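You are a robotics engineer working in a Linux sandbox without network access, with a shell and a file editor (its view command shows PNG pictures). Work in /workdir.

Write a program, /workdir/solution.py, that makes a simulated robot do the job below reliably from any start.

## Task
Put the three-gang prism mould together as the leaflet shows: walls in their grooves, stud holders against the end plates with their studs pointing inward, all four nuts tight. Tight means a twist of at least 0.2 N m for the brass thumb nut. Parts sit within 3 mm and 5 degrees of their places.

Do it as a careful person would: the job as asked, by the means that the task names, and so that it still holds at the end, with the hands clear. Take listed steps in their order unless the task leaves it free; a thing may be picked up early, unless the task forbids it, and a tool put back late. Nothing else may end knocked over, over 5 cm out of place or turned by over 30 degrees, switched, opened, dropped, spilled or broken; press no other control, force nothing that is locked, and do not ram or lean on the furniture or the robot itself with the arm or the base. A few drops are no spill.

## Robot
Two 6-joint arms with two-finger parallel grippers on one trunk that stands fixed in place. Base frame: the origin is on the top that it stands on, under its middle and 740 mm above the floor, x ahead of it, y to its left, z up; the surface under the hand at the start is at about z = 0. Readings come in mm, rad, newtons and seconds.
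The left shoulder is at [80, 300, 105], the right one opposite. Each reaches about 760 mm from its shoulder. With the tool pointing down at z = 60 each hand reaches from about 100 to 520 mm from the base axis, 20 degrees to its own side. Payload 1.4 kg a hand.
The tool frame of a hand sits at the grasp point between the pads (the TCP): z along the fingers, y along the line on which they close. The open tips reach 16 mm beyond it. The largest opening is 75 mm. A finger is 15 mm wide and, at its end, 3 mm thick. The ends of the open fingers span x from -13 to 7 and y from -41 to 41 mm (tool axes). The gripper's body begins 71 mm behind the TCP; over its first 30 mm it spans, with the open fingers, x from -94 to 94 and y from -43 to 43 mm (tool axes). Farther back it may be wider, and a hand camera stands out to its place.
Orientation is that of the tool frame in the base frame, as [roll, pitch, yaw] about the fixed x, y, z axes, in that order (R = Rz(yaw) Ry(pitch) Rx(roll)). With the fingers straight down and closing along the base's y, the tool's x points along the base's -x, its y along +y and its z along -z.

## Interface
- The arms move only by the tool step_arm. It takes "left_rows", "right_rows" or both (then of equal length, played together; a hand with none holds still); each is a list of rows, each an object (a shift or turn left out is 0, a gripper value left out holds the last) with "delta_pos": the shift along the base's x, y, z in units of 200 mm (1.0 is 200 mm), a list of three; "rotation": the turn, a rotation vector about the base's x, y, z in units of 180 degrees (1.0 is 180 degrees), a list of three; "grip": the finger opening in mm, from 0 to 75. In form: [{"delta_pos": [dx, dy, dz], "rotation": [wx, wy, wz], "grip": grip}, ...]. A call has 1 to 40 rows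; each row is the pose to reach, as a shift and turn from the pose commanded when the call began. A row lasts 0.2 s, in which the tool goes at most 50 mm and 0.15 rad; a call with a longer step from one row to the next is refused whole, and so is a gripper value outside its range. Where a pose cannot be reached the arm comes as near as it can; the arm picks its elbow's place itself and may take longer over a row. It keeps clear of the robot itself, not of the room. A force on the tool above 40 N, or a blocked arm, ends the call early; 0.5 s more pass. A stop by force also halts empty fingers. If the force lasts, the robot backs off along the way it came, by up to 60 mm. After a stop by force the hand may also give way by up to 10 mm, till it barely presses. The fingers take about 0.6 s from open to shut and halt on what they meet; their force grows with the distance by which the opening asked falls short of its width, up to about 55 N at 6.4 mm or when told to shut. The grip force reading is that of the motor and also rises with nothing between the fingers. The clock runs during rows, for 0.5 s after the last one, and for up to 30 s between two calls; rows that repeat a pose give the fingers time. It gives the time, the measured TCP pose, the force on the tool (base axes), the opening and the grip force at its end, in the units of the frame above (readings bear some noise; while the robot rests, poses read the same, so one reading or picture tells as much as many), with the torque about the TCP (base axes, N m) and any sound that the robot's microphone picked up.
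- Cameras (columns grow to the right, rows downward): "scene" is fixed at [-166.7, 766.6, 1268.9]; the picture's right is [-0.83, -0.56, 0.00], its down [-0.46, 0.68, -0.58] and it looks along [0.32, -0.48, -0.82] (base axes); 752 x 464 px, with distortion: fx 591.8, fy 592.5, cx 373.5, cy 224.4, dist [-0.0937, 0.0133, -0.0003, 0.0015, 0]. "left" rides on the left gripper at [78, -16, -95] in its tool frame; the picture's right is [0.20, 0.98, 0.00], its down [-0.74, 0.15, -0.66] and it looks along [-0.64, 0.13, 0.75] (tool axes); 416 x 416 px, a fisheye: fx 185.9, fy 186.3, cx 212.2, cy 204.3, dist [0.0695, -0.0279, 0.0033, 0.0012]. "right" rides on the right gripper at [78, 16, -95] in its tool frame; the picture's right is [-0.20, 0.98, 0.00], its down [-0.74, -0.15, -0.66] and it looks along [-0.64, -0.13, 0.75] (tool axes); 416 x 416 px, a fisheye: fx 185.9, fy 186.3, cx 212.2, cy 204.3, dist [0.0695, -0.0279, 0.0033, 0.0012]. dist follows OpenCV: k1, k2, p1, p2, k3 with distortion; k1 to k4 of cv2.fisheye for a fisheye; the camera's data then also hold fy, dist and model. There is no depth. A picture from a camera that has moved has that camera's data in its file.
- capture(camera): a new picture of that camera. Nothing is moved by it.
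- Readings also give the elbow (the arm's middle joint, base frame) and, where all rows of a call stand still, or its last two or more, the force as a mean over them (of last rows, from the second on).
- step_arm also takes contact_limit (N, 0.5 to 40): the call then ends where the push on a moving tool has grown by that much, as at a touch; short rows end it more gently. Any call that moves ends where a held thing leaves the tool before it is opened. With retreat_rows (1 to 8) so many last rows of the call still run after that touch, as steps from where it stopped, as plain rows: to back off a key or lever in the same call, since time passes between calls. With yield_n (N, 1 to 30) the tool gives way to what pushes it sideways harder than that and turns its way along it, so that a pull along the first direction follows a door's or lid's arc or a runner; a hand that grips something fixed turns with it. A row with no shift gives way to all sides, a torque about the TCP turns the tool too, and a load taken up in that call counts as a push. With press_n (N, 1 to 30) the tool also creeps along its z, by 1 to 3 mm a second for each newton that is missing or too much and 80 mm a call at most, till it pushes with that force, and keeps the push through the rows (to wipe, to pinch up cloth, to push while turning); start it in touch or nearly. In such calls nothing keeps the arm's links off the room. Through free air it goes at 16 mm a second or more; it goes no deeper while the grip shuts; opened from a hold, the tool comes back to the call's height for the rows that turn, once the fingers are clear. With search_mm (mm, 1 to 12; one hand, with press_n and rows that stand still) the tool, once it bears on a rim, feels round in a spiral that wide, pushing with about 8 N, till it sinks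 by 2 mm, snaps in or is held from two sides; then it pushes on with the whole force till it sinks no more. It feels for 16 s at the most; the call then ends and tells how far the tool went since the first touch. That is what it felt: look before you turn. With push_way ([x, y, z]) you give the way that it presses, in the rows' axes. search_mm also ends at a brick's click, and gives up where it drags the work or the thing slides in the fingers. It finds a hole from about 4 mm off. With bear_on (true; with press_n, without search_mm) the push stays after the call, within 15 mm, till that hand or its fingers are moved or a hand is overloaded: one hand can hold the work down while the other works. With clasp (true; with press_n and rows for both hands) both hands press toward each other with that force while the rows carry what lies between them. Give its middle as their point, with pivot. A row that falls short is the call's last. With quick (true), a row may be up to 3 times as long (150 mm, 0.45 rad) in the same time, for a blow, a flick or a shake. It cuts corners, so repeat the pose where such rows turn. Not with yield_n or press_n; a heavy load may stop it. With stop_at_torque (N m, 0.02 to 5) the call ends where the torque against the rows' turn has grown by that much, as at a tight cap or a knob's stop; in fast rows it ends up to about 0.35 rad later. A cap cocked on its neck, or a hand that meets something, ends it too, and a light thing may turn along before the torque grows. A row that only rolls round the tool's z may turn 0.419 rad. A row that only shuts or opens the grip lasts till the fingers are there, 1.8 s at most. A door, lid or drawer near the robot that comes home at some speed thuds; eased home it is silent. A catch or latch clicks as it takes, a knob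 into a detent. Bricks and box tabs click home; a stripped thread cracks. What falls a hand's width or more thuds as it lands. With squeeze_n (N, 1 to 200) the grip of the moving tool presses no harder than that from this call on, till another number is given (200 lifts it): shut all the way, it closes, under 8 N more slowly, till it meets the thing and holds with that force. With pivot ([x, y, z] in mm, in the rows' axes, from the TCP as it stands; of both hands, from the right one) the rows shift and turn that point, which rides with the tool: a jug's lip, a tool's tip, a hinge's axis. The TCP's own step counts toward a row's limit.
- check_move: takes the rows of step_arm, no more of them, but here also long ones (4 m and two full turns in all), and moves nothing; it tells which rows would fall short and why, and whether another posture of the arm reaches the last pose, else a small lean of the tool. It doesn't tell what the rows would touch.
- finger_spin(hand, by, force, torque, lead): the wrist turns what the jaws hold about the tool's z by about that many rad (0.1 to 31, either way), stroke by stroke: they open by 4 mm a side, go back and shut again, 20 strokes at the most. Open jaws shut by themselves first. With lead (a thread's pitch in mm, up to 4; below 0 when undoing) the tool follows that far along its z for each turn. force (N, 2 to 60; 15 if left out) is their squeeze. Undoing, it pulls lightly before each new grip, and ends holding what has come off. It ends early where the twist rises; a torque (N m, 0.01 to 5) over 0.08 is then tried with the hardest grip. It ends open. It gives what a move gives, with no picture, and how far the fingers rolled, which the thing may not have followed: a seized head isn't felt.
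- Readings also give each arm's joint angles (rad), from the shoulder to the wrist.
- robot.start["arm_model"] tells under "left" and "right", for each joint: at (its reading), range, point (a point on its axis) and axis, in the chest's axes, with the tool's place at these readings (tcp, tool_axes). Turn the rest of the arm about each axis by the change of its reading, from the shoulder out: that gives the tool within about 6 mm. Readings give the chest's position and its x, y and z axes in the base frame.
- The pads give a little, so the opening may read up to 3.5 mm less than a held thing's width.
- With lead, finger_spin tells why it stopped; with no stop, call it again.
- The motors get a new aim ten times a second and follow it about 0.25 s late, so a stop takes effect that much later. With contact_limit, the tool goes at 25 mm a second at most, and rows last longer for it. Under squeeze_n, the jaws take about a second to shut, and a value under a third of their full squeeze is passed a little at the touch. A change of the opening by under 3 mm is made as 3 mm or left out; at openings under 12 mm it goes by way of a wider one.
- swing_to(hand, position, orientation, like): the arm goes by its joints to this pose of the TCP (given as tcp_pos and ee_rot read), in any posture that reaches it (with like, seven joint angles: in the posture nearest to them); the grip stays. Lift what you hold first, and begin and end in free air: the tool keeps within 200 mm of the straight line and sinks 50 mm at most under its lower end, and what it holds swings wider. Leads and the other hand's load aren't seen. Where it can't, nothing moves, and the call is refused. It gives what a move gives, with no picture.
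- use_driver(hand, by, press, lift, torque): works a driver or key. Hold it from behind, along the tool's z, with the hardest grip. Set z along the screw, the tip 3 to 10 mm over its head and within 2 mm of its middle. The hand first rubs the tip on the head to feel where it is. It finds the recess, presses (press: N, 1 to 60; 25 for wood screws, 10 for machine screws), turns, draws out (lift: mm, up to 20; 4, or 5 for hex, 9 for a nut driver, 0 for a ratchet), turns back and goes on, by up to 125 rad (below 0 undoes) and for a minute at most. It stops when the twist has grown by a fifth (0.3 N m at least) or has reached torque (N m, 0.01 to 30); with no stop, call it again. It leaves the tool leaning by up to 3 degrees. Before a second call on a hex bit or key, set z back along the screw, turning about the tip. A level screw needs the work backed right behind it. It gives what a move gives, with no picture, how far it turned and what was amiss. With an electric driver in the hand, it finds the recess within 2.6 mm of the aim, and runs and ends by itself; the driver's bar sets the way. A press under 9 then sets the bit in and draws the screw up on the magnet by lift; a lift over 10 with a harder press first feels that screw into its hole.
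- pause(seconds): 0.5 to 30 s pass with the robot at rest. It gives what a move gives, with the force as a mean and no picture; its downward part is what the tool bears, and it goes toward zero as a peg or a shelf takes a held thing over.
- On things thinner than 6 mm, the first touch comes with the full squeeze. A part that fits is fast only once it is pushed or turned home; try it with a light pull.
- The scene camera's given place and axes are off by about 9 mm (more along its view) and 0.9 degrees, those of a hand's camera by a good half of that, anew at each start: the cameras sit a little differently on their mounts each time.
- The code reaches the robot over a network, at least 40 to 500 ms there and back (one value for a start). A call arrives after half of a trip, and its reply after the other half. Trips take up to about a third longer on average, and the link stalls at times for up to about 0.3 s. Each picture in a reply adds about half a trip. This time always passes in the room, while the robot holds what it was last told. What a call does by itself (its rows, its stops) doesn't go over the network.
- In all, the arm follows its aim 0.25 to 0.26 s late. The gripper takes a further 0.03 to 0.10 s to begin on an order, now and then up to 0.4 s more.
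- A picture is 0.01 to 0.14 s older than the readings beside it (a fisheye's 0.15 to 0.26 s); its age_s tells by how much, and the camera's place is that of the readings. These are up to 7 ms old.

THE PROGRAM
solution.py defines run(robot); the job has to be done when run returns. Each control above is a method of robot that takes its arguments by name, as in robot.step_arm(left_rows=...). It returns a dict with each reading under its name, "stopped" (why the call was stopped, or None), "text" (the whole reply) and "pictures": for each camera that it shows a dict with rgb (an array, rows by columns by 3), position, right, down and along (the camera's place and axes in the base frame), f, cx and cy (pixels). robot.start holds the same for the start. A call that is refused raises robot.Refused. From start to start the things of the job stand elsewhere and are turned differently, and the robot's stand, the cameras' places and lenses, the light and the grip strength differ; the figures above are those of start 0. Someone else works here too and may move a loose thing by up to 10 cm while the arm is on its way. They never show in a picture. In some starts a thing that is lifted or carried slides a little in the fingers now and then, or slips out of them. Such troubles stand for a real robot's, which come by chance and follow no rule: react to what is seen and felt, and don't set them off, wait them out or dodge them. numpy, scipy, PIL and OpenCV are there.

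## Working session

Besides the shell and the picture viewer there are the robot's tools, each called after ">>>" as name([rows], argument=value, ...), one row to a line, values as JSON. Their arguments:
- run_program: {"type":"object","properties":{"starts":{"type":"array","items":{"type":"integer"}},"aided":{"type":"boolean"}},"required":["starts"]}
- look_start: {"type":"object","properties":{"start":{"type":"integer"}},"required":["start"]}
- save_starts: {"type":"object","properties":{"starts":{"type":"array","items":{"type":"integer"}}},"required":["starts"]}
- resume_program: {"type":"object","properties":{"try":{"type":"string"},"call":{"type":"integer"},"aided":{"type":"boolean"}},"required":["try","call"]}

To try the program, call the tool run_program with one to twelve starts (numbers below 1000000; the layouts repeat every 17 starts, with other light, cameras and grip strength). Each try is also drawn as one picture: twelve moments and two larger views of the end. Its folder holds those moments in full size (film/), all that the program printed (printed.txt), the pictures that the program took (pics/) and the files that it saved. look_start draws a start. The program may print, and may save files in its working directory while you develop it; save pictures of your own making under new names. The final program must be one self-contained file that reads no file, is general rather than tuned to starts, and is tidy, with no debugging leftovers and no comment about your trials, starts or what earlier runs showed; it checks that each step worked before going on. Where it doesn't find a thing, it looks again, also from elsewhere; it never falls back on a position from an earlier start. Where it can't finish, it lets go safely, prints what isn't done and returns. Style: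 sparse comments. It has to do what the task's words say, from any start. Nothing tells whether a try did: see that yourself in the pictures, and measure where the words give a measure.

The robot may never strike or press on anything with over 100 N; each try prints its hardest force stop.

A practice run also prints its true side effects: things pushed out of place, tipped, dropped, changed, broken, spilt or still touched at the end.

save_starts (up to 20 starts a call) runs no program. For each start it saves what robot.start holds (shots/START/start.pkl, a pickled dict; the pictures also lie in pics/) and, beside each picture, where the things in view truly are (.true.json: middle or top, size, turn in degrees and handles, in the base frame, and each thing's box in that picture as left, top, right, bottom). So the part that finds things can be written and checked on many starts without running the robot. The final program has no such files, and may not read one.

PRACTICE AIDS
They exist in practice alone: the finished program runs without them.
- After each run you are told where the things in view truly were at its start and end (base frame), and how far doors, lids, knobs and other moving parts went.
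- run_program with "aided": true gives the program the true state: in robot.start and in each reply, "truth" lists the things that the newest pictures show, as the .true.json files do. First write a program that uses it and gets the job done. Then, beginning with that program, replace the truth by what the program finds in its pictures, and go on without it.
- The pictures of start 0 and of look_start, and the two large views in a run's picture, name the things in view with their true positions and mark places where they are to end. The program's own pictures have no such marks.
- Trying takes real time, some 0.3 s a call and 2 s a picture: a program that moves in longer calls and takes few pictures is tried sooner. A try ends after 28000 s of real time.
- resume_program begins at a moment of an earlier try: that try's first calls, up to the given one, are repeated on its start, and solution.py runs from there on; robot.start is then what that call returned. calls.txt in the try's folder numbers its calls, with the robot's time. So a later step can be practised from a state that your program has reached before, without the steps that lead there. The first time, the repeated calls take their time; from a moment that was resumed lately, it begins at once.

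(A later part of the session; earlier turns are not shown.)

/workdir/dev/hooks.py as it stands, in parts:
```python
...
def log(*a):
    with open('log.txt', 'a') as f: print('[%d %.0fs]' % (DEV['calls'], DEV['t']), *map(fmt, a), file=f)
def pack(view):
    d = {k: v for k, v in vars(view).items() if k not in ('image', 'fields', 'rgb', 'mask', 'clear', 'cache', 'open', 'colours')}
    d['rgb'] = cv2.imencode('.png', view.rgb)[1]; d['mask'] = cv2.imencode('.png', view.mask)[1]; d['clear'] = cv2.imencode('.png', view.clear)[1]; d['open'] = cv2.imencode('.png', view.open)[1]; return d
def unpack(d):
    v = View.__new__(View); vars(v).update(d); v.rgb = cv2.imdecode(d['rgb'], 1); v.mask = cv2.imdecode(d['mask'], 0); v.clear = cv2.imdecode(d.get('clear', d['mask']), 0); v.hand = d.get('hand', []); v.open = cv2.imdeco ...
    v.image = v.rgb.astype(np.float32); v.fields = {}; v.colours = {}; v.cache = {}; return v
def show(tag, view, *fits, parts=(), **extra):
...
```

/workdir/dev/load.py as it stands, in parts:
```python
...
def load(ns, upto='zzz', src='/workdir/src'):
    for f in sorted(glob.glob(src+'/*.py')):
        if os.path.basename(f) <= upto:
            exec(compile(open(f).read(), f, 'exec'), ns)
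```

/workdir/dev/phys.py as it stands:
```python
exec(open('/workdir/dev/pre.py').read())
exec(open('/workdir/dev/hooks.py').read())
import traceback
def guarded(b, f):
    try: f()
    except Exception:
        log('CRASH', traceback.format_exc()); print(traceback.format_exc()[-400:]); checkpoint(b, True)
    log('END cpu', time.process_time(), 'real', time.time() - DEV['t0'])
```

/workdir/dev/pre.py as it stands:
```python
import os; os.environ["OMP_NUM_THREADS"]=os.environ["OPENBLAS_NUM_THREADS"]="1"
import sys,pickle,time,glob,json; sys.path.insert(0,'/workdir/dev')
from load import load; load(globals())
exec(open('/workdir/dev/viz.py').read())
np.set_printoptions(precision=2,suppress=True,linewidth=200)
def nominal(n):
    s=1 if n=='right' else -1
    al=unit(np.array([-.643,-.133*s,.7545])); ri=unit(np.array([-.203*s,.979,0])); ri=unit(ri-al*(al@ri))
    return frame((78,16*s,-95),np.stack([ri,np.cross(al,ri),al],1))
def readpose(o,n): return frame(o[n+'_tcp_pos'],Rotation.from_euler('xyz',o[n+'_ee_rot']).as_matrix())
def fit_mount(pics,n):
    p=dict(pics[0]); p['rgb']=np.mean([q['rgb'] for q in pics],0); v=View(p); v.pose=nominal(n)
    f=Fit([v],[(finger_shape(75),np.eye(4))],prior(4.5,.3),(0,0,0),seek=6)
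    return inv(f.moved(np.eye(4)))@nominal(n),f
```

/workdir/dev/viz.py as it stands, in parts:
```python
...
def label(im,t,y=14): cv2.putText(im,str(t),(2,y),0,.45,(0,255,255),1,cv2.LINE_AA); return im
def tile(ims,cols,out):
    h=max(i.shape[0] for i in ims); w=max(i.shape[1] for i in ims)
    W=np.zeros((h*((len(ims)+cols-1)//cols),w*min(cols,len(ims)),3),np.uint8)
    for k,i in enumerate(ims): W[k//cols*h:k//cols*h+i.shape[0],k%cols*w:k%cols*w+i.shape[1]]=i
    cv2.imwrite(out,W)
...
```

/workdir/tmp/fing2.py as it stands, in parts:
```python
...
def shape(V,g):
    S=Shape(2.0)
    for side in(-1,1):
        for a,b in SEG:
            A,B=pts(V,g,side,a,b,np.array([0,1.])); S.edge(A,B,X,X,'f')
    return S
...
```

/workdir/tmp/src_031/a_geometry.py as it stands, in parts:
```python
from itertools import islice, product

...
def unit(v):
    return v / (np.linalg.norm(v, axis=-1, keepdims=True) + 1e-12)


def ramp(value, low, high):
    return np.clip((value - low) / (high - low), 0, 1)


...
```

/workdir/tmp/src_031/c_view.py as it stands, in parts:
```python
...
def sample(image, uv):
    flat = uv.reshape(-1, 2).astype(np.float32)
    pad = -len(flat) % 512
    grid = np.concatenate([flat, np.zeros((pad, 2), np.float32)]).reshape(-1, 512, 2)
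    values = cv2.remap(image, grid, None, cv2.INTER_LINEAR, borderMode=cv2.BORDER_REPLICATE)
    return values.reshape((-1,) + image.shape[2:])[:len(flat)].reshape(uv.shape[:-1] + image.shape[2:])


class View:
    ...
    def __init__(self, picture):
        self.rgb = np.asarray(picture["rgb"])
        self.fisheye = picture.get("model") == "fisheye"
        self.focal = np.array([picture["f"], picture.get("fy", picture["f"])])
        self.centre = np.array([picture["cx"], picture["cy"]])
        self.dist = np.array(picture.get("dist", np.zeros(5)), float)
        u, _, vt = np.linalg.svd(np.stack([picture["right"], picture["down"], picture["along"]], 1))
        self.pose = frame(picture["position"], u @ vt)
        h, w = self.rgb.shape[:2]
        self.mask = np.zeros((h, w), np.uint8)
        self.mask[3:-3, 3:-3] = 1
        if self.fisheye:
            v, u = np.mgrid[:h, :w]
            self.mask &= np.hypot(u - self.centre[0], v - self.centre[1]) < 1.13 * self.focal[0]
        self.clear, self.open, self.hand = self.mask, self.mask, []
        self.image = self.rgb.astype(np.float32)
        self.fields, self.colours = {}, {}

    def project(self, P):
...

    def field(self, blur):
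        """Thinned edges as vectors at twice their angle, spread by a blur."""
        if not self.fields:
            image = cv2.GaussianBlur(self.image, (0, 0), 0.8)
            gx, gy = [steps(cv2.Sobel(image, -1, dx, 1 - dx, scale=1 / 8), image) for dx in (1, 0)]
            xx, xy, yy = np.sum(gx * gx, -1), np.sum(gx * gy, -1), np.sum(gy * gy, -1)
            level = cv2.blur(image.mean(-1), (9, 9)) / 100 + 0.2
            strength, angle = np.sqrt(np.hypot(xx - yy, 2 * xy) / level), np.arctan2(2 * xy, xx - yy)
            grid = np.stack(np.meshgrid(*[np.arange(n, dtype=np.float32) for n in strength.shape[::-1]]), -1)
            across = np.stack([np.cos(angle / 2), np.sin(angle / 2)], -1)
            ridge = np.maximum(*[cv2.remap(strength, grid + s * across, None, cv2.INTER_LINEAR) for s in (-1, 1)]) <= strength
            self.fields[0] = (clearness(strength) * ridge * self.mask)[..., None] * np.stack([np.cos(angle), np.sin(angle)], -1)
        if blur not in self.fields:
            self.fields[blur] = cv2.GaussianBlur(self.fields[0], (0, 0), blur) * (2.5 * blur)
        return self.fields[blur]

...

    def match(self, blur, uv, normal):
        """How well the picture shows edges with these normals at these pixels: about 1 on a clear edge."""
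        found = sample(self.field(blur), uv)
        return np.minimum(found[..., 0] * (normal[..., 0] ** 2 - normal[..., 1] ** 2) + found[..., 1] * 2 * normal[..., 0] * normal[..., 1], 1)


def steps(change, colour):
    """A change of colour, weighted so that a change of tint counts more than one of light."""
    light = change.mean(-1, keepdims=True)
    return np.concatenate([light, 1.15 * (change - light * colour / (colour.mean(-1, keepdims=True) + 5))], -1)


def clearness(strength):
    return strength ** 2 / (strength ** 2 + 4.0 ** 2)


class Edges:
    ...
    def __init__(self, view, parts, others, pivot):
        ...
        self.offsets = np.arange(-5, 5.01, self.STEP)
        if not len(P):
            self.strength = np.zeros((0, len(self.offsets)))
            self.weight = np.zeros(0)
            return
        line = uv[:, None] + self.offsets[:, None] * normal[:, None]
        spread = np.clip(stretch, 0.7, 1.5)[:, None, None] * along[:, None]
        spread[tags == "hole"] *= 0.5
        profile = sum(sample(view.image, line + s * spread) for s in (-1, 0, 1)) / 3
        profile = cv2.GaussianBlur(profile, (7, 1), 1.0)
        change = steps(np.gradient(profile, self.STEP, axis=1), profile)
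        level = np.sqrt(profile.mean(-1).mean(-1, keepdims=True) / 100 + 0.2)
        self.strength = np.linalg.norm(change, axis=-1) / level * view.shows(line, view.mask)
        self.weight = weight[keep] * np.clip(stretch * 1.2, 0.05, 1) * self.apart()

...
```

```bash
cd /workdir; rm -rf tmp/src_032; cp -r src tmp/src_032; python3 - <<'EOF'
import re
def sub(path, old, new, count=1):
    s=open(path).read()
    assert s.count(old)>=1, (path, old)
    if count==1: assert s.count(old)==1, (path, old, s.count(old))
    open(path,'w').write(s.replace(old,new))

sub('src/a_geometry.py','from itertools import','from functools import cached_property, lru_cache\nfrom itertools import')
v='src/c_view.py'
sub(v,'''        self.image = self.rgb.astype(np.float32)
        self.fields, self.colours = {}, {}
''','')
s=open(v).read()
a=s.index('    def field(self, blur):'); b=s.index('    def match(self, blur')
s=s[:a]+'''    @lru_cache(4)
    def image(self):
        return self.rgb.astype(np.float32)

    @cached_property
    def ridges(self):
        """Thinned edges as vectors at twice their angle."""
        image = cv2.GaussianBlur(self.image(), (0, 0), 0.8)
        gx, gy = [steps(cv2.Sobel(image, -1, dx, 1 - dx, scale=1 / 8), image) for dx in (1, 0)]
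        xx, xy, yy = np.sum(gx * gx, -1), np.sum(gx * gy, -1), np.sum(gy * gy, -1)
        level = cv2.blur(image.mean(-1), (9, 9)) / 100 + 0.2
        strength, angle = np.sqrt(np.hypot(xx - yy, 2 * xy) / level), np.arctan2(2 * xy, xx - yy)
        grid = np.stack(np.meshgrid(*[np.arange(n, dtype=np.float32) for n in strength.shape[::-1]]), -1)
        across = np.stack([np.cos(angle / 2), np.sin(angle / 2)], -1)
        ridge = np.maximum(*[cv2.remap(strength, grid + s * across, None, cv2.INTER_LINEAR) for s in (-1, 1)]) <= strength
        return ((clearness(strength) * ridge * self.mask)[..., None] * np.stack([np.cos(angle), np.sin(angle)], -1)).astype(np.float16)

    @lru_cache(16)
    def field(self, blur):
        return cv2.GaussianBlur(self.ridges.astype(np.float32), (0, 0), blur) * (2.5 * blur)

    @cached_property
    def tints(self):
        r, g, b = np.moveaxis(np.log(cv2.GaussianBlur(self.image(), (0, 0), 0.8) + 6), -1, 0)
        lit = self.mask > 0
        warm, yellow = r - b, g - 0.46 * r - 0.54 * b
        warm, yellow = warm - np.percentile(warm[lit], 15), yellow - np.median(yellow[lit])
        grey, top = ramp(warm, 0.48, 0.22) * ramp(warm, -0.4, -0.2), np.median(np.r_[warm[lit & (warm > 0.3)], 0.6])
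        tints = dict(steel=grey, blue=ramp(warm, -0.2, -0.45), brass=ramp(yellow, 0.09, 0.2) * ramp(warm, 0.3, 0.5),
                     wood=ramp(warm - top, 0.03, 0.2), white=grey * ramp(g - np.median(g[lit]), 0.15, 0.45))
        return {material: np.rint(255 * tint).astype(np.uint8) for material, tint in tints.items()}

    @lru_cache(8)
    def colour(self, material):
        """From 0 to 1, how well each pixel shows this material."""
        return self.tints[material] / np.float32(255)

'''+s[b:]
s=s.replace('sample(view.image, line','sample(view.image(), line')
open(v,'w').write(s)
h='dev/hooks.py'
sub(h,"('image', 'fields', 'rgb', 'mask', 'clear', 'cache', 'open', 'colours')","('image', 'fields', 'rgb', 'mask', 'clear', 'cache', 'open', 'colours', 'ridges', 'tints')")
sub(h,"    v.image = v.rgb.astype(np.float32); v.fields = {}; v.colours = {}; v.cache = {}; return v","    return v")
EOF
grep -n "\.image\|\.fields\|\.colours" src/*.py dev/*.py; cat dev/viz.py | head -50; cat tmp/s1.py
```

```text
src/c_view.py:85:        image = cv2.GaussianBlur(self.image(), (0, 0), 0.8)
src/c_view.py:101:        r, g, b = np.moveaxis(np.log(cv2.GaussianBlur(self.image(), (0, 0), 0.8) + 6), -1, 0)
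src/c_view.py:164:        profile = sum(sample(view.image(), line + s * spread) for s in (-1, 0, 1)) / 3
def up(rgb,S,gamma=0.8):
    im=(255*(rgb/255.)**gamma).astype(np.uint8)
    return cv2.resize(im,None,fx=S,fy=S,interpolation=cv2.INTER_CUBIC)[...,::-1].copy()
def dots(im,uv,S,col,r=1):
    for p in uv: cv2.circle(im,(int(((p[0]+.5)*S-.5)*16),int(((p[1]+.5)*S-.5)*16)),int(r*16),col,-1,cv2.LINE_AA,4)
def draw_fit(im,f,S,k=0,r=1):
    if not f.seen: return
    n=[len(e.uv) for e in f.edges]; a=sum(n[:k]); e=f.edges[k]; h=f.hit[a:a+n[k]]
    dots(im,e.uv[h>.5],S,(0,255,0),r); dots(im,e.uv[h<=.5],S,(0,0,255),r)
def draw_parts(im,view,parts,S,col=(0,255,255),others=(),r=1):
    if parts: dots(im,Edges(view,parts,others,np.zeros(3)).uv,S,col,r)
def label(im,t,y=14): cv2.putText(im,str(t),(2,y),0,.45,(0,255,255),1,cv2.LINE_AA); return im
def tile(ims,cols,out):
    h=max(i.shape[0] for i in ims); w=max(i.shape[1] for i in ims)
    W=np.zeros((h*((len(ims)+cols-1)//cols),w*min(cols,len(ims)),3),np.uint8)
    for k,i in enumerate(ims): W[k//cols*h:k//cols*h+i.shape[0],k%cols*w:k%cols*w+i.shape[1]]=i
    cv2.imwrite(out,W)
KIND={'studded base plate':'base','grooved end plate':'end','mould wall':'wall','brass stud holder':'holder','blue clamp bar':'bar','brass thumb nut':'nut'}
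def truth_parts(things):
    out=[]
    for t in things:
        k=KIND.get(t['name']); 
        if k is None: continue
        x,y,z=t['centre']; yaw=t['yaw']*DEG; z0=t['foot_top_z'][0]
        if k in('bar','holder'): yaw-=np.pi/2
        if k=='end': yaw+=np.pi/2
        T=flat_pose(x,y,z0,yaw)
        if k=='holder': T=T@frame((0,-7.5,0))
        out.append((k,T,t))
    return out
def rectify(view,T,xr,yr,z,res,grid=5):
    xs=np.arange(*xr,res); ys=np.arange(*yr,res)[::-1]
    P=np.stack([*np.meshgrid(xs,ys),np.full((len(ys),len(xs)),z)],-1)
    uv=view.pixels(apply(T,P)).astype(np.float32)
    im=up(cv2.remap(view.rgb,uv,None,cv2.INTER_CUBIC),1)
    if grid:
        for x in np.arange(np.ceil(xr[0]/grid)*grid,xr[1],grid):
            for y in np.arange(np.ceil(yr[0]/grid)*grid,yr[1],grid):
                cv2.circle(im,(int(round((x-xs[0])/res)),int(round((ys[0]-y)/res))),1,(0,0,255) if x==0 or y==0 else (0,255,255),-1)
    return im
import re,glob,numpy as np,sys
np.set_printoptions(precision=1,suppress=True,linewidth=170)
num=lambda l:[float(x) for x in re.findall(r'-?\d+\.?\d*(?:e-?\d+)?',l.split('] ',1)[1])]
S={}
for f in sorted(glob.glob('runs/%s_start*/log.txt'%sys.argv[1])):
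    cur=None
    for l in open(f):
        if ' PLAN ' in l: cur=l.split()[3]; z=np.zeros(6); first=True; n=0
        elif ' sight ' in l and cur: z+=num(l)[:6]; n+=1
        elif ' closed ' in l and cur: w=num(l)[0]
        elif '] held [' in l and cur and first:
            first=False; h=num(l); S.setdefault(cur,[]).append(np.r_[z[2:5],h[0],h[1],h[2],h[4],w])
for k,v in S.items():
    v=np.array(v); print(k,len(v),'z,rx,ry | held x,y,z,pitch | width'); print('  mean',v.mean(0),'sd',v.std(0),'max',np.abs(v).max(0), 'minw',v[:,-1].min())
```

```bash
cd /workdir; grep -E "PLAN|TROUBLE|RESULT|PINCH|STOPPED|LOST|MOVED|PULL|SNUG|INSPECT|cpu" runs/032_start39/log.txt | cut -c1-170 | tail -62
```

```text
[285 575s] PLAN wall 4.72 left [455.9  207.21   0.  ] [ 0.1   0.   -0.99] [280.89 -37.02  10.  ] True [4.72]
[308 620s] RESULT wall 0 0 [-0.47  0.76  2.08] [ 0.94  0.25 -0.11]
[311 623s] INSPECT wall [ 0.02 -0.43 -0.35] [0.19 0.01 0.22] 0.99 60.67
[311 623s] PLAN holder 4.10 right [ 299.06 -277.16    8.  ] [-0.31  0.   -0.95] [404.22  39.72  10.  ] True [4.1  4.1  4.1   inf  inf 4.41]
[340 671s] RESULT holder 0 0 [ 0.47 -3.31  1.14] [-2.19 -1.19  0.41]
[350 689s] PINCH 21.60
[353 692s] INSPECT holder [-0.06 -0.03  0.69] [-0.01 -0.2  -0.02] 1.00 59.23
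[353 692s] PLAN holder 2.78 right [ 293.53 -337.9     8.  ] [-0.1   0.   -0.99] [354.23  38.62  10.  ] True [2.78 2.78  inf  inf 2.91]
[381 736s] RESULT holder 0 0 [ 0.47 -1.1   8.31] [ 2.05 -1.09  0.09]
[385 747s] RESULT holder 0 1 [ 0.56 -3.99  1.5 ] [-3.67 -1.6  -0.11]
[394 764s] PINCH 21.60
[397 767s] INSPECT holder [-0.13  0.05 -0.06] [ 0.01  0.05 -0.03] 0.82 60.21
[397 767s] PLAN holder 2.07 right [ 303.4  -216.95    8.  ] [-0.1   0.   -0.99] [304.24  37.51  10.  ] True [2.07  inf  inf 2.2 ]
[427 811s] RESULT holder 0 0 [-3.56  0.98  1.63] [ 1.18 -0.74  0.32]
[437 829s] PINCH 21.60
[440 832s] INSPECT holder [1.11 0.2  0.76] [-0.05  0.   -0.01] 0.89 54.59
[440 832s] PLAN holder 1.97 right [ 370.87 -282.1     8.  ] [ 0.1   0.   -0.99] [ 407.49 -108.24   10.  ] True [1.97 1.97 2.1 ]
[469 875s] RESULT holder 0 0 [-0.77  2.23  2.68] [ 2.75 -0.76  0.26]
[479 892s] PINCH 7.00
[488 908s] PINCH 21.60
[491 912s] INSPECT holder [0.76 0.32 0.67] [-0.   -0.05 -0.12] 0.86 63.68
[491 912s] PLAN holder 1.84 right [ 372.91 -224.62    8.  ] [ 0.  0. -1.] [ 357.51 -109.35   10.  ] True [1.84 1.86]
[522 955s] RESULT holder 0 0 [ 0.64 -2.44 39.68] [-1.99 -1.17  0.12]
[534 977s] RESULT holder 1 0 [-2.61 -2.76  0.56] [-1.64 -0.75 -0.1 ]
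[542 992s] PINCH 21.60
[545 996s] INSPECT holder [0.81 0.09 1.02] [ 0.   -0.09  0.09] 0.87 63.42
[545 996s] PLAN holder 1.79 right [ 405.86 -347.73    0.  ] [ 0.  0. -1.] [ 307.52 -110.45   10.  ] True [1.79]
[566 1032s] RESULT holder 0 0 [-4.39 -2.12  0.26] [-0.98 -0.39  0.45]
[574 1047s] PINCH 21.60
[577 1051s] INSPECT holder [ 0.22 -1.15  0.35] [0.07 0.   0.03] 0.86 42.97
[577 1051s] PLAN bar 3.71 right [ 262.02 -539.99    0.  ] [ 0.21  0.   -0.98] [353.77  59.61  50.  ] True [3.72 3.71]
[582 1059s] LOST bar [ 262.02 -539.99    0.  ]
[584 1062s] PLAN bar 3.71 right [ 167.45 -551.51    0.  ] [ 0.21  0.   -0.98] [353.77  59.61  50.  ] True [3.72 3.71]
[604 1098s] RESULT bar 0 0 [ 0.88 -2.12 19.73] [ 0.3  -1.38  0.62]
[620 1125s] RESULT bar 1 0 [-0.16  0.9   1.69] [ 0.4  -1.38 -0.11]
[623 1128s] INSPECT bar [-0.05 -0.3   1.51] [-0.12  0.47 -0.04] 0.86 104.18
[623 1128s] PLAN bar 2.49 right [ 239.42 -434.08    0.  ] [ 0.  0. -1.] [ 357.97 -130.34   50.  ] True [2.49]
[646 1166s] RESULT bar 0 0 [-0.04 -0.22  0.85] [ 0.66 -0.47  0.15]
[649 1170s] INSPECT bar [ 0.43 -2.    1.09] [-0.08  0.49  0.18] 0.95 94.67
[649 1170s] PLAN nut 1.92 left [254.86 122.4    0.  ] [ 0.  0. -1.] [303.78  58.51  60.  ] True [1.99 1.92 2.14 1.93]
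[674 1211s] RESULT nut 0 [0.22 0.2  6.74] [ 0.24 -0.03 -0.45]
[676 1216s] PULL 0.63 [ 0.1  1.9 -6.5] 10
[726 1344s] STOPPED stopped in row 3 (left hand): the torque grew by the amount asked; the commanded pose is now the measured one
[742 1362s] SNUG 0.49 [0.   0.23 0.22 0.19 0.3  0.38 0.37 0.42 0.45] -0.42 [-3.5  2.5  0.6] 24.10 55.70
[744 1365s] PLAN nut 2.78 left [202.17  36.56   0.  ] [ 0.21  0.   -0.98] [403.76  60.72  60.  ] True [2.8  2.87 2.78]
[768 1403s] RESULT nut 0 [-0.39  0.38  6.7 ] [-0.73  0.15 -0.95]
[770 1408s] PULL 0.43 [-5.   3.5 -5.3] 10
[835 1564s] STOPPED stopped in row 4 (left hand): the torque grew by the amount asked; the commanded pose is now the measured one
[848 1579s] SNUG 0.30 [0.   0.22 0.32 0.42 0.42 0.47] -0.24 [ 4.8 -4.4  1.9] 24.10 56.30
[850 1582s] PLAN nut 1.92 right [169.73 -84.46   0.  ] [ 0.  0. -1.] [ 307.98 -131.45   60.  ] True [1.92 1.92]
[876 1625s] RESULT nut 0 [-0.07 -0.31  7.1 ] [-0.11  0.04  0.63]
[878 1630s] PULL 0.60 [-3.6 -1.6 -7.2] 10
[928 1752s] STOPPED stopped in row 3 (right hand): the torque grew by the amount asked; the commanded pose is now the measured one
[944 1770s] SNUG 0.50 [0.   0.35 0.32 0.33 0.27 0.15 0.23 0.29 0.49] -0.43 [-3.2 -2.7 -0.6] 24.10 56.20
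[946 1773s] PLAN nut 2.03 right [ 175.79 -141.06    0.  ] [ 0.1   0.   -0.99] [ 407.96 -129.24   60.  ] True [2.03]
[973 1813s] RESULT nut 0 [-0.69  0.37  8.04] [-0.48 -0.57  0.31]
[975 1818s] PULL 1.14 [-5.  -0.4 -7.7] 10
[1025 1945s] STOPPED stopped in row 3 (right hand): the torque grew by the amount asked; the commanded pose is now the measured one
[1040 1962s] SNUG 0.39 [0.   0.23 0.28 0.33 0.37 0.36 0.44 0.46] -0.32 [-2.2 -0.7  0.2] 24.40 56.00
[1056 1987s] SNUG 0.22 [0.   0.37 0.43 0.45 0.51] -0.15 [-3.9  1.4  0.4] 24.60 55.90
[1073 2014s] SNUG 0.26 [0.   0.36 0.44 0.34 0.41 0.48] -0.20 [-0.8 -4.1  0.4] 24.60 55.80
[1078 2026s] END cpu 127.61 real 3695.36
```

```bash
cd /workdir; for s in 37 38 40; do echo == $s; grep -E "PLAN holder|TROUBLE|RESULT holder|PINCH|STOPPED|LOST holder|INSPECT holder" runs/032_start$s/log.txt | cut -c1-150 | head -36; done
```

```text
== 37
[273 480s] PLAN holder 4.57 right [ 323.85 -272.21    8.  ] [-0.31  0.   -0.95] [446.41   2.55  10.  ] True [4.57 4.57 4.57  inf  inf  inf]
[301 523s] RESULT holder 0 0 [-1.42  1.06 40.78] [ 0.22 -0.89  0.36]
[311 540s] RESULT holder 1 0 [-1.93 -2.69 -0.42] [-1.75 -0.41  0.39]
[320 556s] PINCH 21.60
[323 558s] INSPECT holder [-0.19  0.16  0.03] [0.02 0.07 0.1 ] 0.92 50.47
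[323 558s] PLAN holder 3.26 right [ 326.59 -331.91    8.  ] [-0.21  0.   -0.98] [396.77  -3.43  10.  ] True [3.26 3.26  inf  inf  inf]
[345 591s] RESULT holder 0 0 [-0.36  0.94  0.56] [ 0.69 -0.17  0.56]
[355 608s] PINCH 21.60
[358 610s] INSPECT holder [-0.2   0.05  0.18] [0.03 0.01 0.18] 0.93 58.85
[358 610s] PLAN holder 2.65 right [ 328.98 -392.15    8.  ] [-0.1   0.   -0.99] [347.13  -9.42  10.  ] True [2.65  inf  inf  inf]
[389 654s] RESULT holder 0 0 [-3.04 -0.22 -0.41] [-0.02 -0.8   0.27]
[398 670s] PINCH 21.60
[401 672s] INSPECT holder [0.71 0.64 0.77] [-0.06 -0.21  0.19] 0.88 41.83
[401 672s] PLAN holder 2.90 right [ 395.18 -269.34    8.  ] [ 0.21  0.   -0.98] [ 464.13 -144.39   10.  ] True [2.9 2.9 inf]
[432 713s] RESULT holder 0 0 [-2.62  5.59  4.92] [2.16 0.39 0.57]
[436 724s] RESULT holder 0 1 [-1.49  5.99  5.5 ] [2.23 0.45 0.04]
[452 749s] RESULT holder 1 0 [-1.42 -0.99 44.73] [-2.34 -1.22  0.52]
[468 773s] RESULT holder 2 0 [-1.91  9.36  4.15] [ 6.37 -0.16  0.54]
[472 784s] RESULT holder 2 1 [-1.46  5.33  5.49] [ 0.17 -0.03 -0.19]
[484 805s] RESULT holder 3 0 [-0.77  6.1   5.41] [ 4.2  -0.51  0.67]
[488 816s] RESULT holder 3 1 [0.3  5.21 5.53] [0.89 0.24 0.07]
[489 818s] TROUBLE the stud holder does not go in
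[499 835s] PLAN holder 6.47 right [ 398.38 -330.41    8.  ] [ 0.21  0.   -0.98] [ 464.13 -144.39   10.  ] True [6.48  inf 6.47]
[526 872s] RESULT holder 0 0 [-1.38  4.19  5.  ] [ 1.98 -1.02  0.56]
[530 882s] RESULT holder 0 1 [-0.04  3.85  4.18] [-0.26  0.22  0.01]
[540 900s] RESULT holder 1 0 [-1.55  4.93  4.76] [ 2.92 -0.99  0.54]
[544 911s] RESULT holder 1 1 [-1.35  4.51  4.66] [ 0.16  0.09 -0.15]
[560 936s] RESULT holder 2 0 [-0.75  3.77  4.88] [ 1.36 -0.82  0.57]
[564 946s] RESULT holder 2 1 [1.48 3.88 4.28] [-0.16 -0.13  0.34]
[580 972s] RESULT holder 3 0 [-0.94  4.85  5.  ] [ 3.43 -0.63  0.55]
[584 982s] RESULT holder 3 1 [-1.48  2.71  5.11] [-1.03 -0.03  0.07]
[585 985s] TROUBLE the stud holder does not go in
[595 1001s] PLAN holder 7.91 right [ 296.24 -483.49    0.  ] [ 0.21  0.   -0.98] [ 464.13 -144.39   10.  ] True [7.91 8.72  inf]
[616 1032s] RESULT holder 0 0 [-1.67 -0.45  1.96] [-1.1  -0.86  0.31]
[626 1044s] PINCH 14.00
[634 1054s] PINCH 14.00
== 38
[289 571s] PLAN holder 3.05 right [ 274.98 -358.33    8.  ] [-0.21  0.   -0.98] [379.16  13.49  10.  ] True [3.05 3.05  inf 3.06  inf  inf]
[316 618s] RESULT holder 0 0 [-0.5   0.6   3.07] [-1.4  -1.1   0.44]
[320 629s] RESULT holder 0 1 [-1.02  1.74  3.53] [ 3.41 -0.76 -0.17]
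[332 651s] RESULT holder 1 0 [-1.61  1.34  3.6 ] [ 2.53 -0.74  0.34]
[336 663s] RESULT holder 1 1 [-0.93  0.5   3.34] [-1.71 -0.65  0.05]
[346 682s] RESULT holder 2 0 [-3.16  1.12  2.03] [-0.53 -0.9   0.71]
[356 701s] PINCH 21.60
[359 704s] INSPECT holder [0.18 0.18 0.19] [-0.03 -0.05  0.22] 0.83 59.94
[359 704s] PLAN holder 2.37 right [ 302.33 -302.14    8.  ] [-0.1   0.   -0.99] [329.19  11.61  10.  ] True [2.37  inf 2.38  inf  inf]
[388 752s] RESULT holder 0 0 [-0.34 -2.66 43.06] [-0.42 -1.31  0.62]
[400 773s] RESULT holder 1 0 [-1.59  0.8   2.77] [-1.05 -0.92  0.26]
[408 790s] PINCH 21.60
[411 793s] INSPECT holder [1.01 0.46 0.68] [-0.06  0.08 -0.02] 0.82 54.78
[411 793s] PLAN holder 2.12 right [ 326.17 -248.29    8.  ] [-0.1   0.   -0.99] [279.23   9.74  10.  ] True [ inf 2.12  inf  inf]
[434 831s] RESULT holder 0 0 [0.14 2.54 1.81] [ 3.23 -0.83 -0.04]
[444 848s] PINCH 7.20
[452 860s] PINCH 13.80
[454 863s] LOST holder [279.23   9.74  10.  ]
[454 863s] TROUBLE a stud holder does not sit against its end plate
[459 871s] PLAN holder 8.49 right [ 366.61 -331.19    8.  ] [ 0.1   0.   -0.99] [ 290. -450.    0.] False [ inf  inf  inf  inf 8.49]
[481 909s] PLAN holder 4.71 right [ 295.84 -451.3     0.  ] [-0.1   0.   -0.99] [279.23   9.74  10.  ] True [4.71  inf  inf  inf]
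[506 954s] RESULT holder 0 0 [ 2.76 -0.17  0.45] [-0.31 -1.28  0.4 ]
[514 971s] PINCH 21.60
[517 974s] INSPECT holder [-0.28  0.21  0.29] [-0.06 -0.17  0.19] 0.82 59.95
[517 974s] PLAN holder 2.04 right [ 343.14 -386.96    8.  ] [ 0.1   0.   -0.99] [ 384.7  -134.41   10.  ] True [2.04 2.07  inf]
[552 1028s] RESULT holder 0 0 [ 0.81 -2.52 36.11] [-0.25 -1.28  0.2 ]
[556 1039s] RESULT holder 0 1 [ 0.61 -1.72 36.72] [-1.   -0.15 -0.06]
[568 1060s] RESULT holder 1 0 [-1.07 -1.67 36.91] [-0.9  -0.71  0.12]
[572 1071s] RESULT holder 1 1 [-0.41 -1.27 36.23] [-0.52 -0.07  0.29]
[582 1091s] RESULT holder 2 0 [-1.08 -0.65 37.29] [-0.54 -0.93 -0.03]
[594 1113s] RESULT holder 3 0 [-0.35 -0.57 36.86] [-0.46 -1.08  0.05]
[598 1124s] RESULT holder 3 1 [ 0.55 -3.06 35.7 ] [-0.38  0.22  0.16]
[599 1126s] TROUBLE the stud holder does not go in
[609 1145s] PLAN holder 4.49 right [ 394.46 -278.3     8.  ] [ 0.  0. -1.] [ 384.7  -134.41   10.  ] True [4.49 5.53  inf]
[637 1187s] RESULT holder 0 0 [-0.6  -0.22 38.73] [ 0.2  -1.02  0.25]
[653 1214s] RESULT holder 1 0 [-1.86 -3.25 -0.08] [-1.6  -0.87 -0.21]
== 40
[141 300s] TROUBLE there is no free way for the left hand
[160 326s] TROUBLE there is no free way for the left hand
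[298 565s] TROUBLE the wall does not go in
[431 768s] PLAN holder 2.93 right [ 305.22 -373.47    8.  ] [-0.21  0.   -0.98] [433.75 -28.97  10.  ] True [2.93 2.94 2.94  inf  inf  inf]
[460 813s] RESULT holder 0 0 [-2.6  -1.31  2.67] [ 0.21 -0.9   0.28]
[470 830s] PINCH 21.60
[473 833s] INSPECT holder [-0.18 -0.14  0.26] [ 0.03 -0.   -0.12] 0.88 58.49
[473 833s] PLAN holder 2.18 right [ 323.75 -314.11    8.  ] [-0.1   0.   -0.99] [383.81 -26.54  10.  ] True [2.18 2.18  inf  inf  inf]
[504 876s] RESULT holder 0 0 [-0.4   2.11 40.77] [ 1.18 -1.47 -0.  ]
[520 900s] RESULT holder 1 0 [ 0.73 -0.82  6.82] [-0.51 -1.25  0.44]
[524 910s] RESULT holder 1 1 [0.45 1.01 1.96] [-0.39 -0.46 -0.06]
[534 926s] PINCH 21.60
[537 929s] INSPECT holder [0.22 0.01 0.65] [-0.03 -0.17 -0.11] 0.83 60.27
[537 929s] PLAN holder 1.98 right [ 292.83 -432.1     8.  ] [-0.1   0.   -0.99] [333.87 -24.1   10.  ] True [1.98  inf  inf  inf]
[565 971s] RESULT holder 0 0 [0.14 0.2  0.81] [ 1.84 -1.26  0.3 ]
[575 988s] PINCH 21.60
[578 991s] INSPECT holder [0.22 0.17 0.47] [ 0.03  0.03 -0.03] 0.84 58.95
[578 991s] PLAN holder 1.97 right [ 376.28 -392.23    8.  ] [ 0.1   0.   -0.99] [ 426.55 -176.8    10.  ] True [1.97 1.97 1.98]
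[609 1034s] RESULT holder 0 0 [-0.37 -0.55 37.77] [ 0.37 -0.7   0.29]
[621 1053s] RESULT holder 1 0 [-1.66 -0.2  37.7 ] [ 0.46 -0.66  0.38]
[635 1075s] RESULT holder 2 0 [-1.94  0.15 37.98] [-0.23 -0.5   0.34]
[647 1095s] RESULT holder 3 0 [-0.91  0.23 37.86] [-0.4  -0.68  0.62]
[648 1097s] TROUBLE the stud holder does not go in
[658 1113s] PLAN holder 4.69 right [ 229.35 -120.54    0.  ] [ 0.1   0.   -0.99] [ 426.55 -176.8    10.  ] True [4.7  4.69 5.27]
[667 1122s] STOPPED stopped in row 7 (right hand): the held thing left the tool; the commanded pose is now the measured one
[668 1123s] TROUBLE stopped in row 7 (right hand): the held thing left the tool; the commanded pose is now the measured one
[668 1123s] LOST holder [ 227.86 -120.26   25.35]
[671 1126s] PLAN holder 4.40 right [ 362.03 -451.57    8.  ] [ 0.21  0.   -0.98] [ 426.55 -176.8    10.  ] True [4.4  5.43 6.04]
[693 1160s] RESULT holder 0 0 [-0.79 -1.6   0.28] [-0.49 -1.    0.52]
[703 1178s] PINCH 21.60
[706 1180s] INSPECT holder [ 0.1  -0.    0.59] [-0.06  0.18  0.02] 0.90 61.55
[706 1180s] PLAN holder 1.73 right [ 234.14 -113.34    0.  ] [ 0.  0. -1.] [ 376.61 -174.36   10.  ] True [1.73 1.87]
[736 1222s] RESULT holder 0 0 [-3.55 -1.97  1.73] [-1.45 -0.71 -0.03]
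[745 1233s] PINCH 13.80
[753 1243s] PINCH 13.80
[755 1246s] LOST holder [ 376.61 -174.36   10.  ]
```

```bash
cd /workdir; sed -n '/^\[610 /,/^\[630 /p' runs/032_start37/log.txt | cut -c1-170; echo; sed -n '/^\[733 /,/^\[748 /p' runs/032_start40/log.txt | cut -c1-170; cat dev/sheet.py; ls runs/032_start37/dbg | grep -E "^06(1|2).*jpg"; ls runs/032_start40/dbg | grep -E "^07(3|4).*jpg"
```

```text
[733 1213s] held [ 0.57  0.33 -0.07  0.34  0.12  0.03] 0.78 58.25 at [ 0.6   0.2  39.87]
[733 1213s] mould [ 0.2  -0.01 -0.01] [0.01 0.04 0.02] 0.83 673.95
[733 1213s] OFFSET [ 0.21 -1.17 43.82] [-1.73  0.21  0.21] [0.4 1.1 0.2]
[736 1222s] held [-1.01 -0.2  -1.04 -0.04 -0.63  0.04] 0.84 27.84 at [-0.03  0.09 41.79]
[736 1222s] mould [-0.39  1.03  0.38] [-0.16 -0.2   0.15] 0.80 577.52
[736 1222s] OFFSET [-3.55 -1.97  1.73] [-1.45 -0.71 -0.03] [-1.7 -0.7 -1. ]
[736 1222s] RESULT holder 0 0 [-3.55 -1.97  1.73] [-1.45 -0.71 -0.03]
[738 1225s]   reach [ 0.54 -0.35  1.92  0.06 -0.4  -0.03]
[741 1229s]   reach [ 1.76  0.53  0.04  0.5  -0.3  -0.14]
[742 1229s] mould [-0.25  0.29  0.41] [-0.13  0.05  0.27] 0.82 704.14
[744 1232s]   reach [-0.03  0.35  0.23  0.22 -0.06  0.29]
[745 1233s] PINCH 13.80
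[747 1237s]   reach [-0.3   0.87  2.12 -0.02 -0.32  0.14]
[748 1238s]   reach [ 0.22  0.13  0.67 -0.09 -0.15  0.09]
import sys,glob,cv2,numpy as np
# usage: sheet.py run cols scale pattern...   (crop with CROP=y0,y1,x0,x1)
import os
run,cols,sc=sys.argv[1],int(sys.argv[2]),float(sys.argv[3]); fs=[]
for p in sys.argv[4:]: fs+=sorted(glob.glob(f'/workdir/runs/{run}/dbg/{p}*.jpg'))
y0,y1,x0,x1=map(int,os.environ.get('CROP','0,600,0,832').split(','))
ims=[]
for f in fs:
    im=cv2.imread(f); t=im[:18,:420].copy(); im=im[y0:y1,x0:x1].copy(); im[:18,:min(420,im.shape[1])]=t[:,:im.shape[1]]; ims.append(cv2.resize(im,None,fx=sc,fy=sc,interpolation=cv2.INTER_AREA if sc<1 else cv2.INTER_CUBIC))
h=max(i.shape[0] for i in ims); w=max(i.shape[1] for i in ims)
W=np.zeros((h*((len(ims)+cols-1)//cols),w*min(cols,len(ims)),3),np.uint8)
for k,i in enumerate(ims): W[k//cols*h:k//cols*h+i.shape[0],k%cols*w:k%cols*w+i.shape[1]]=i
cv2.imwrite('/workdir/tmp/a.png',W); print(len(ims))
0611_held_holder.jpg
0611_mould.jpg
0613_held_holder.jpg
0613_mould.jpg
0616_held_holder.jpg
0616_mould.jpg
0622_mould.jpg
0731_held_holder.jpg
0731_mould.jpg
0733_held_holder.jpg
0733_mould.jpg
0736_held_holder.jpg
0736_mould.jpg
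0742_mould.jpg
0749_mould.jpg
```

```bash
cd /workdir; python3 - <<'EOF'
exec(open('dev/phys.py').read())
ims=[]
for f in ['032_start37/dbg/0616_mould','032_start37/dbg/0622_mould','032_start40/dbg/0736_mould','032_start40/dbg/0742_mould']:
    v=unpack(pickle.load(open('runs/'+f+'.pkl','rb'))['view']); ims.append(label(up(v.rgb[90:260,110:330],4),f))
tile(ims,2,'tmp/a.png')
EOF
grep -A22 "^\[611 " runs/032_start37/log.txt | cut -c1-150 | tail -24
```

```text
[611 1020s] mould [ 0.83 -1.51 -0.33] [ 0.02  0.1  -0.15] 0.91 523.32
[611 1020s] OFFSET [-0.25  1.3  51.64] [-0.54  0.22  0.07] [-1.3 -0.1  0.2]
[613 1023s] held [-0.02 -0.04 -1.9  -0.07  0.42  0.08] 0.86 62.47 at [ 6.49 -0.2  42.82]
[613 1023s] mould [ 0.35 -0.11  0.21] [ 0.08  0.01 -0.03] 0.91 525.36
[613 1023s] OFFSET [ 0.81  0.26 43.54] [-0.66 -0.13 -0.12] [-1.  -0.1 -0.6]
[616 1032s] held wide [0. 0. 0. 0. 0. 0.] 0.00 -1.00 -1.00
[616 1032s] held [0. 0. 0. 0. 0. 0.] 0.00 0.00 at [ 6.48  0.02 41.84]
[616 1032s] mould [ 0.03  1.31 -0.33] [-0.34 -0.01  0.11] 0.87 420.27
[616 1032s] OFFSET [-1.67 -0.45  1.96] [-1.1  -0.86  0.31] [0.9 0.  1.1]
[616 1032s] RESULT holder 0 0 [-1.67 -0.45  1.96] [-1.1  -0.86  0.31]
[618 1035s]   reach [-0.02 -1.21  4.59  0.02 -0.52 -0.21]
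[621 1039s]   reach [-0.28 18.54 -0.44  2.57 -0.49  1.17]
[622 1039s] mould [-0.62 -1.32  0.47] [-0.01 -0.53 -0.11] 0.92 425.42
[625 1043s]   reach [ 1.64 -0.58  0.91 -0.11 -0.17  0.05]
[626 1044s] PINCH 14.00
[628 1048s]   reach [-0.79  0.01  1.76  0.06 -0.09 -0.07]
[630 1050s]   reach [-0.85 -0.67  0.43 -0.08  0.09  0.2 ]
[631 1050s] mould [-0.29  1.61  0.06] [0.25 0.13 0.16] 0.93 488.57
[633 1053s]   reach [ 0.23  0.36  0.48  0.03 -0.03  0.24]
[634 1054s] PINCH 14.00
[636 1057s]   reach [-0.11  0.52  3.    0.27 -0.71 -0.03]
[636 1057s] LOST holder [ 464.13 -144.39   10.  ]
[636 1057s] TROUBLE a stud holder does not sit against its end plate
[636 1057s] CHECKPOINT 636
```

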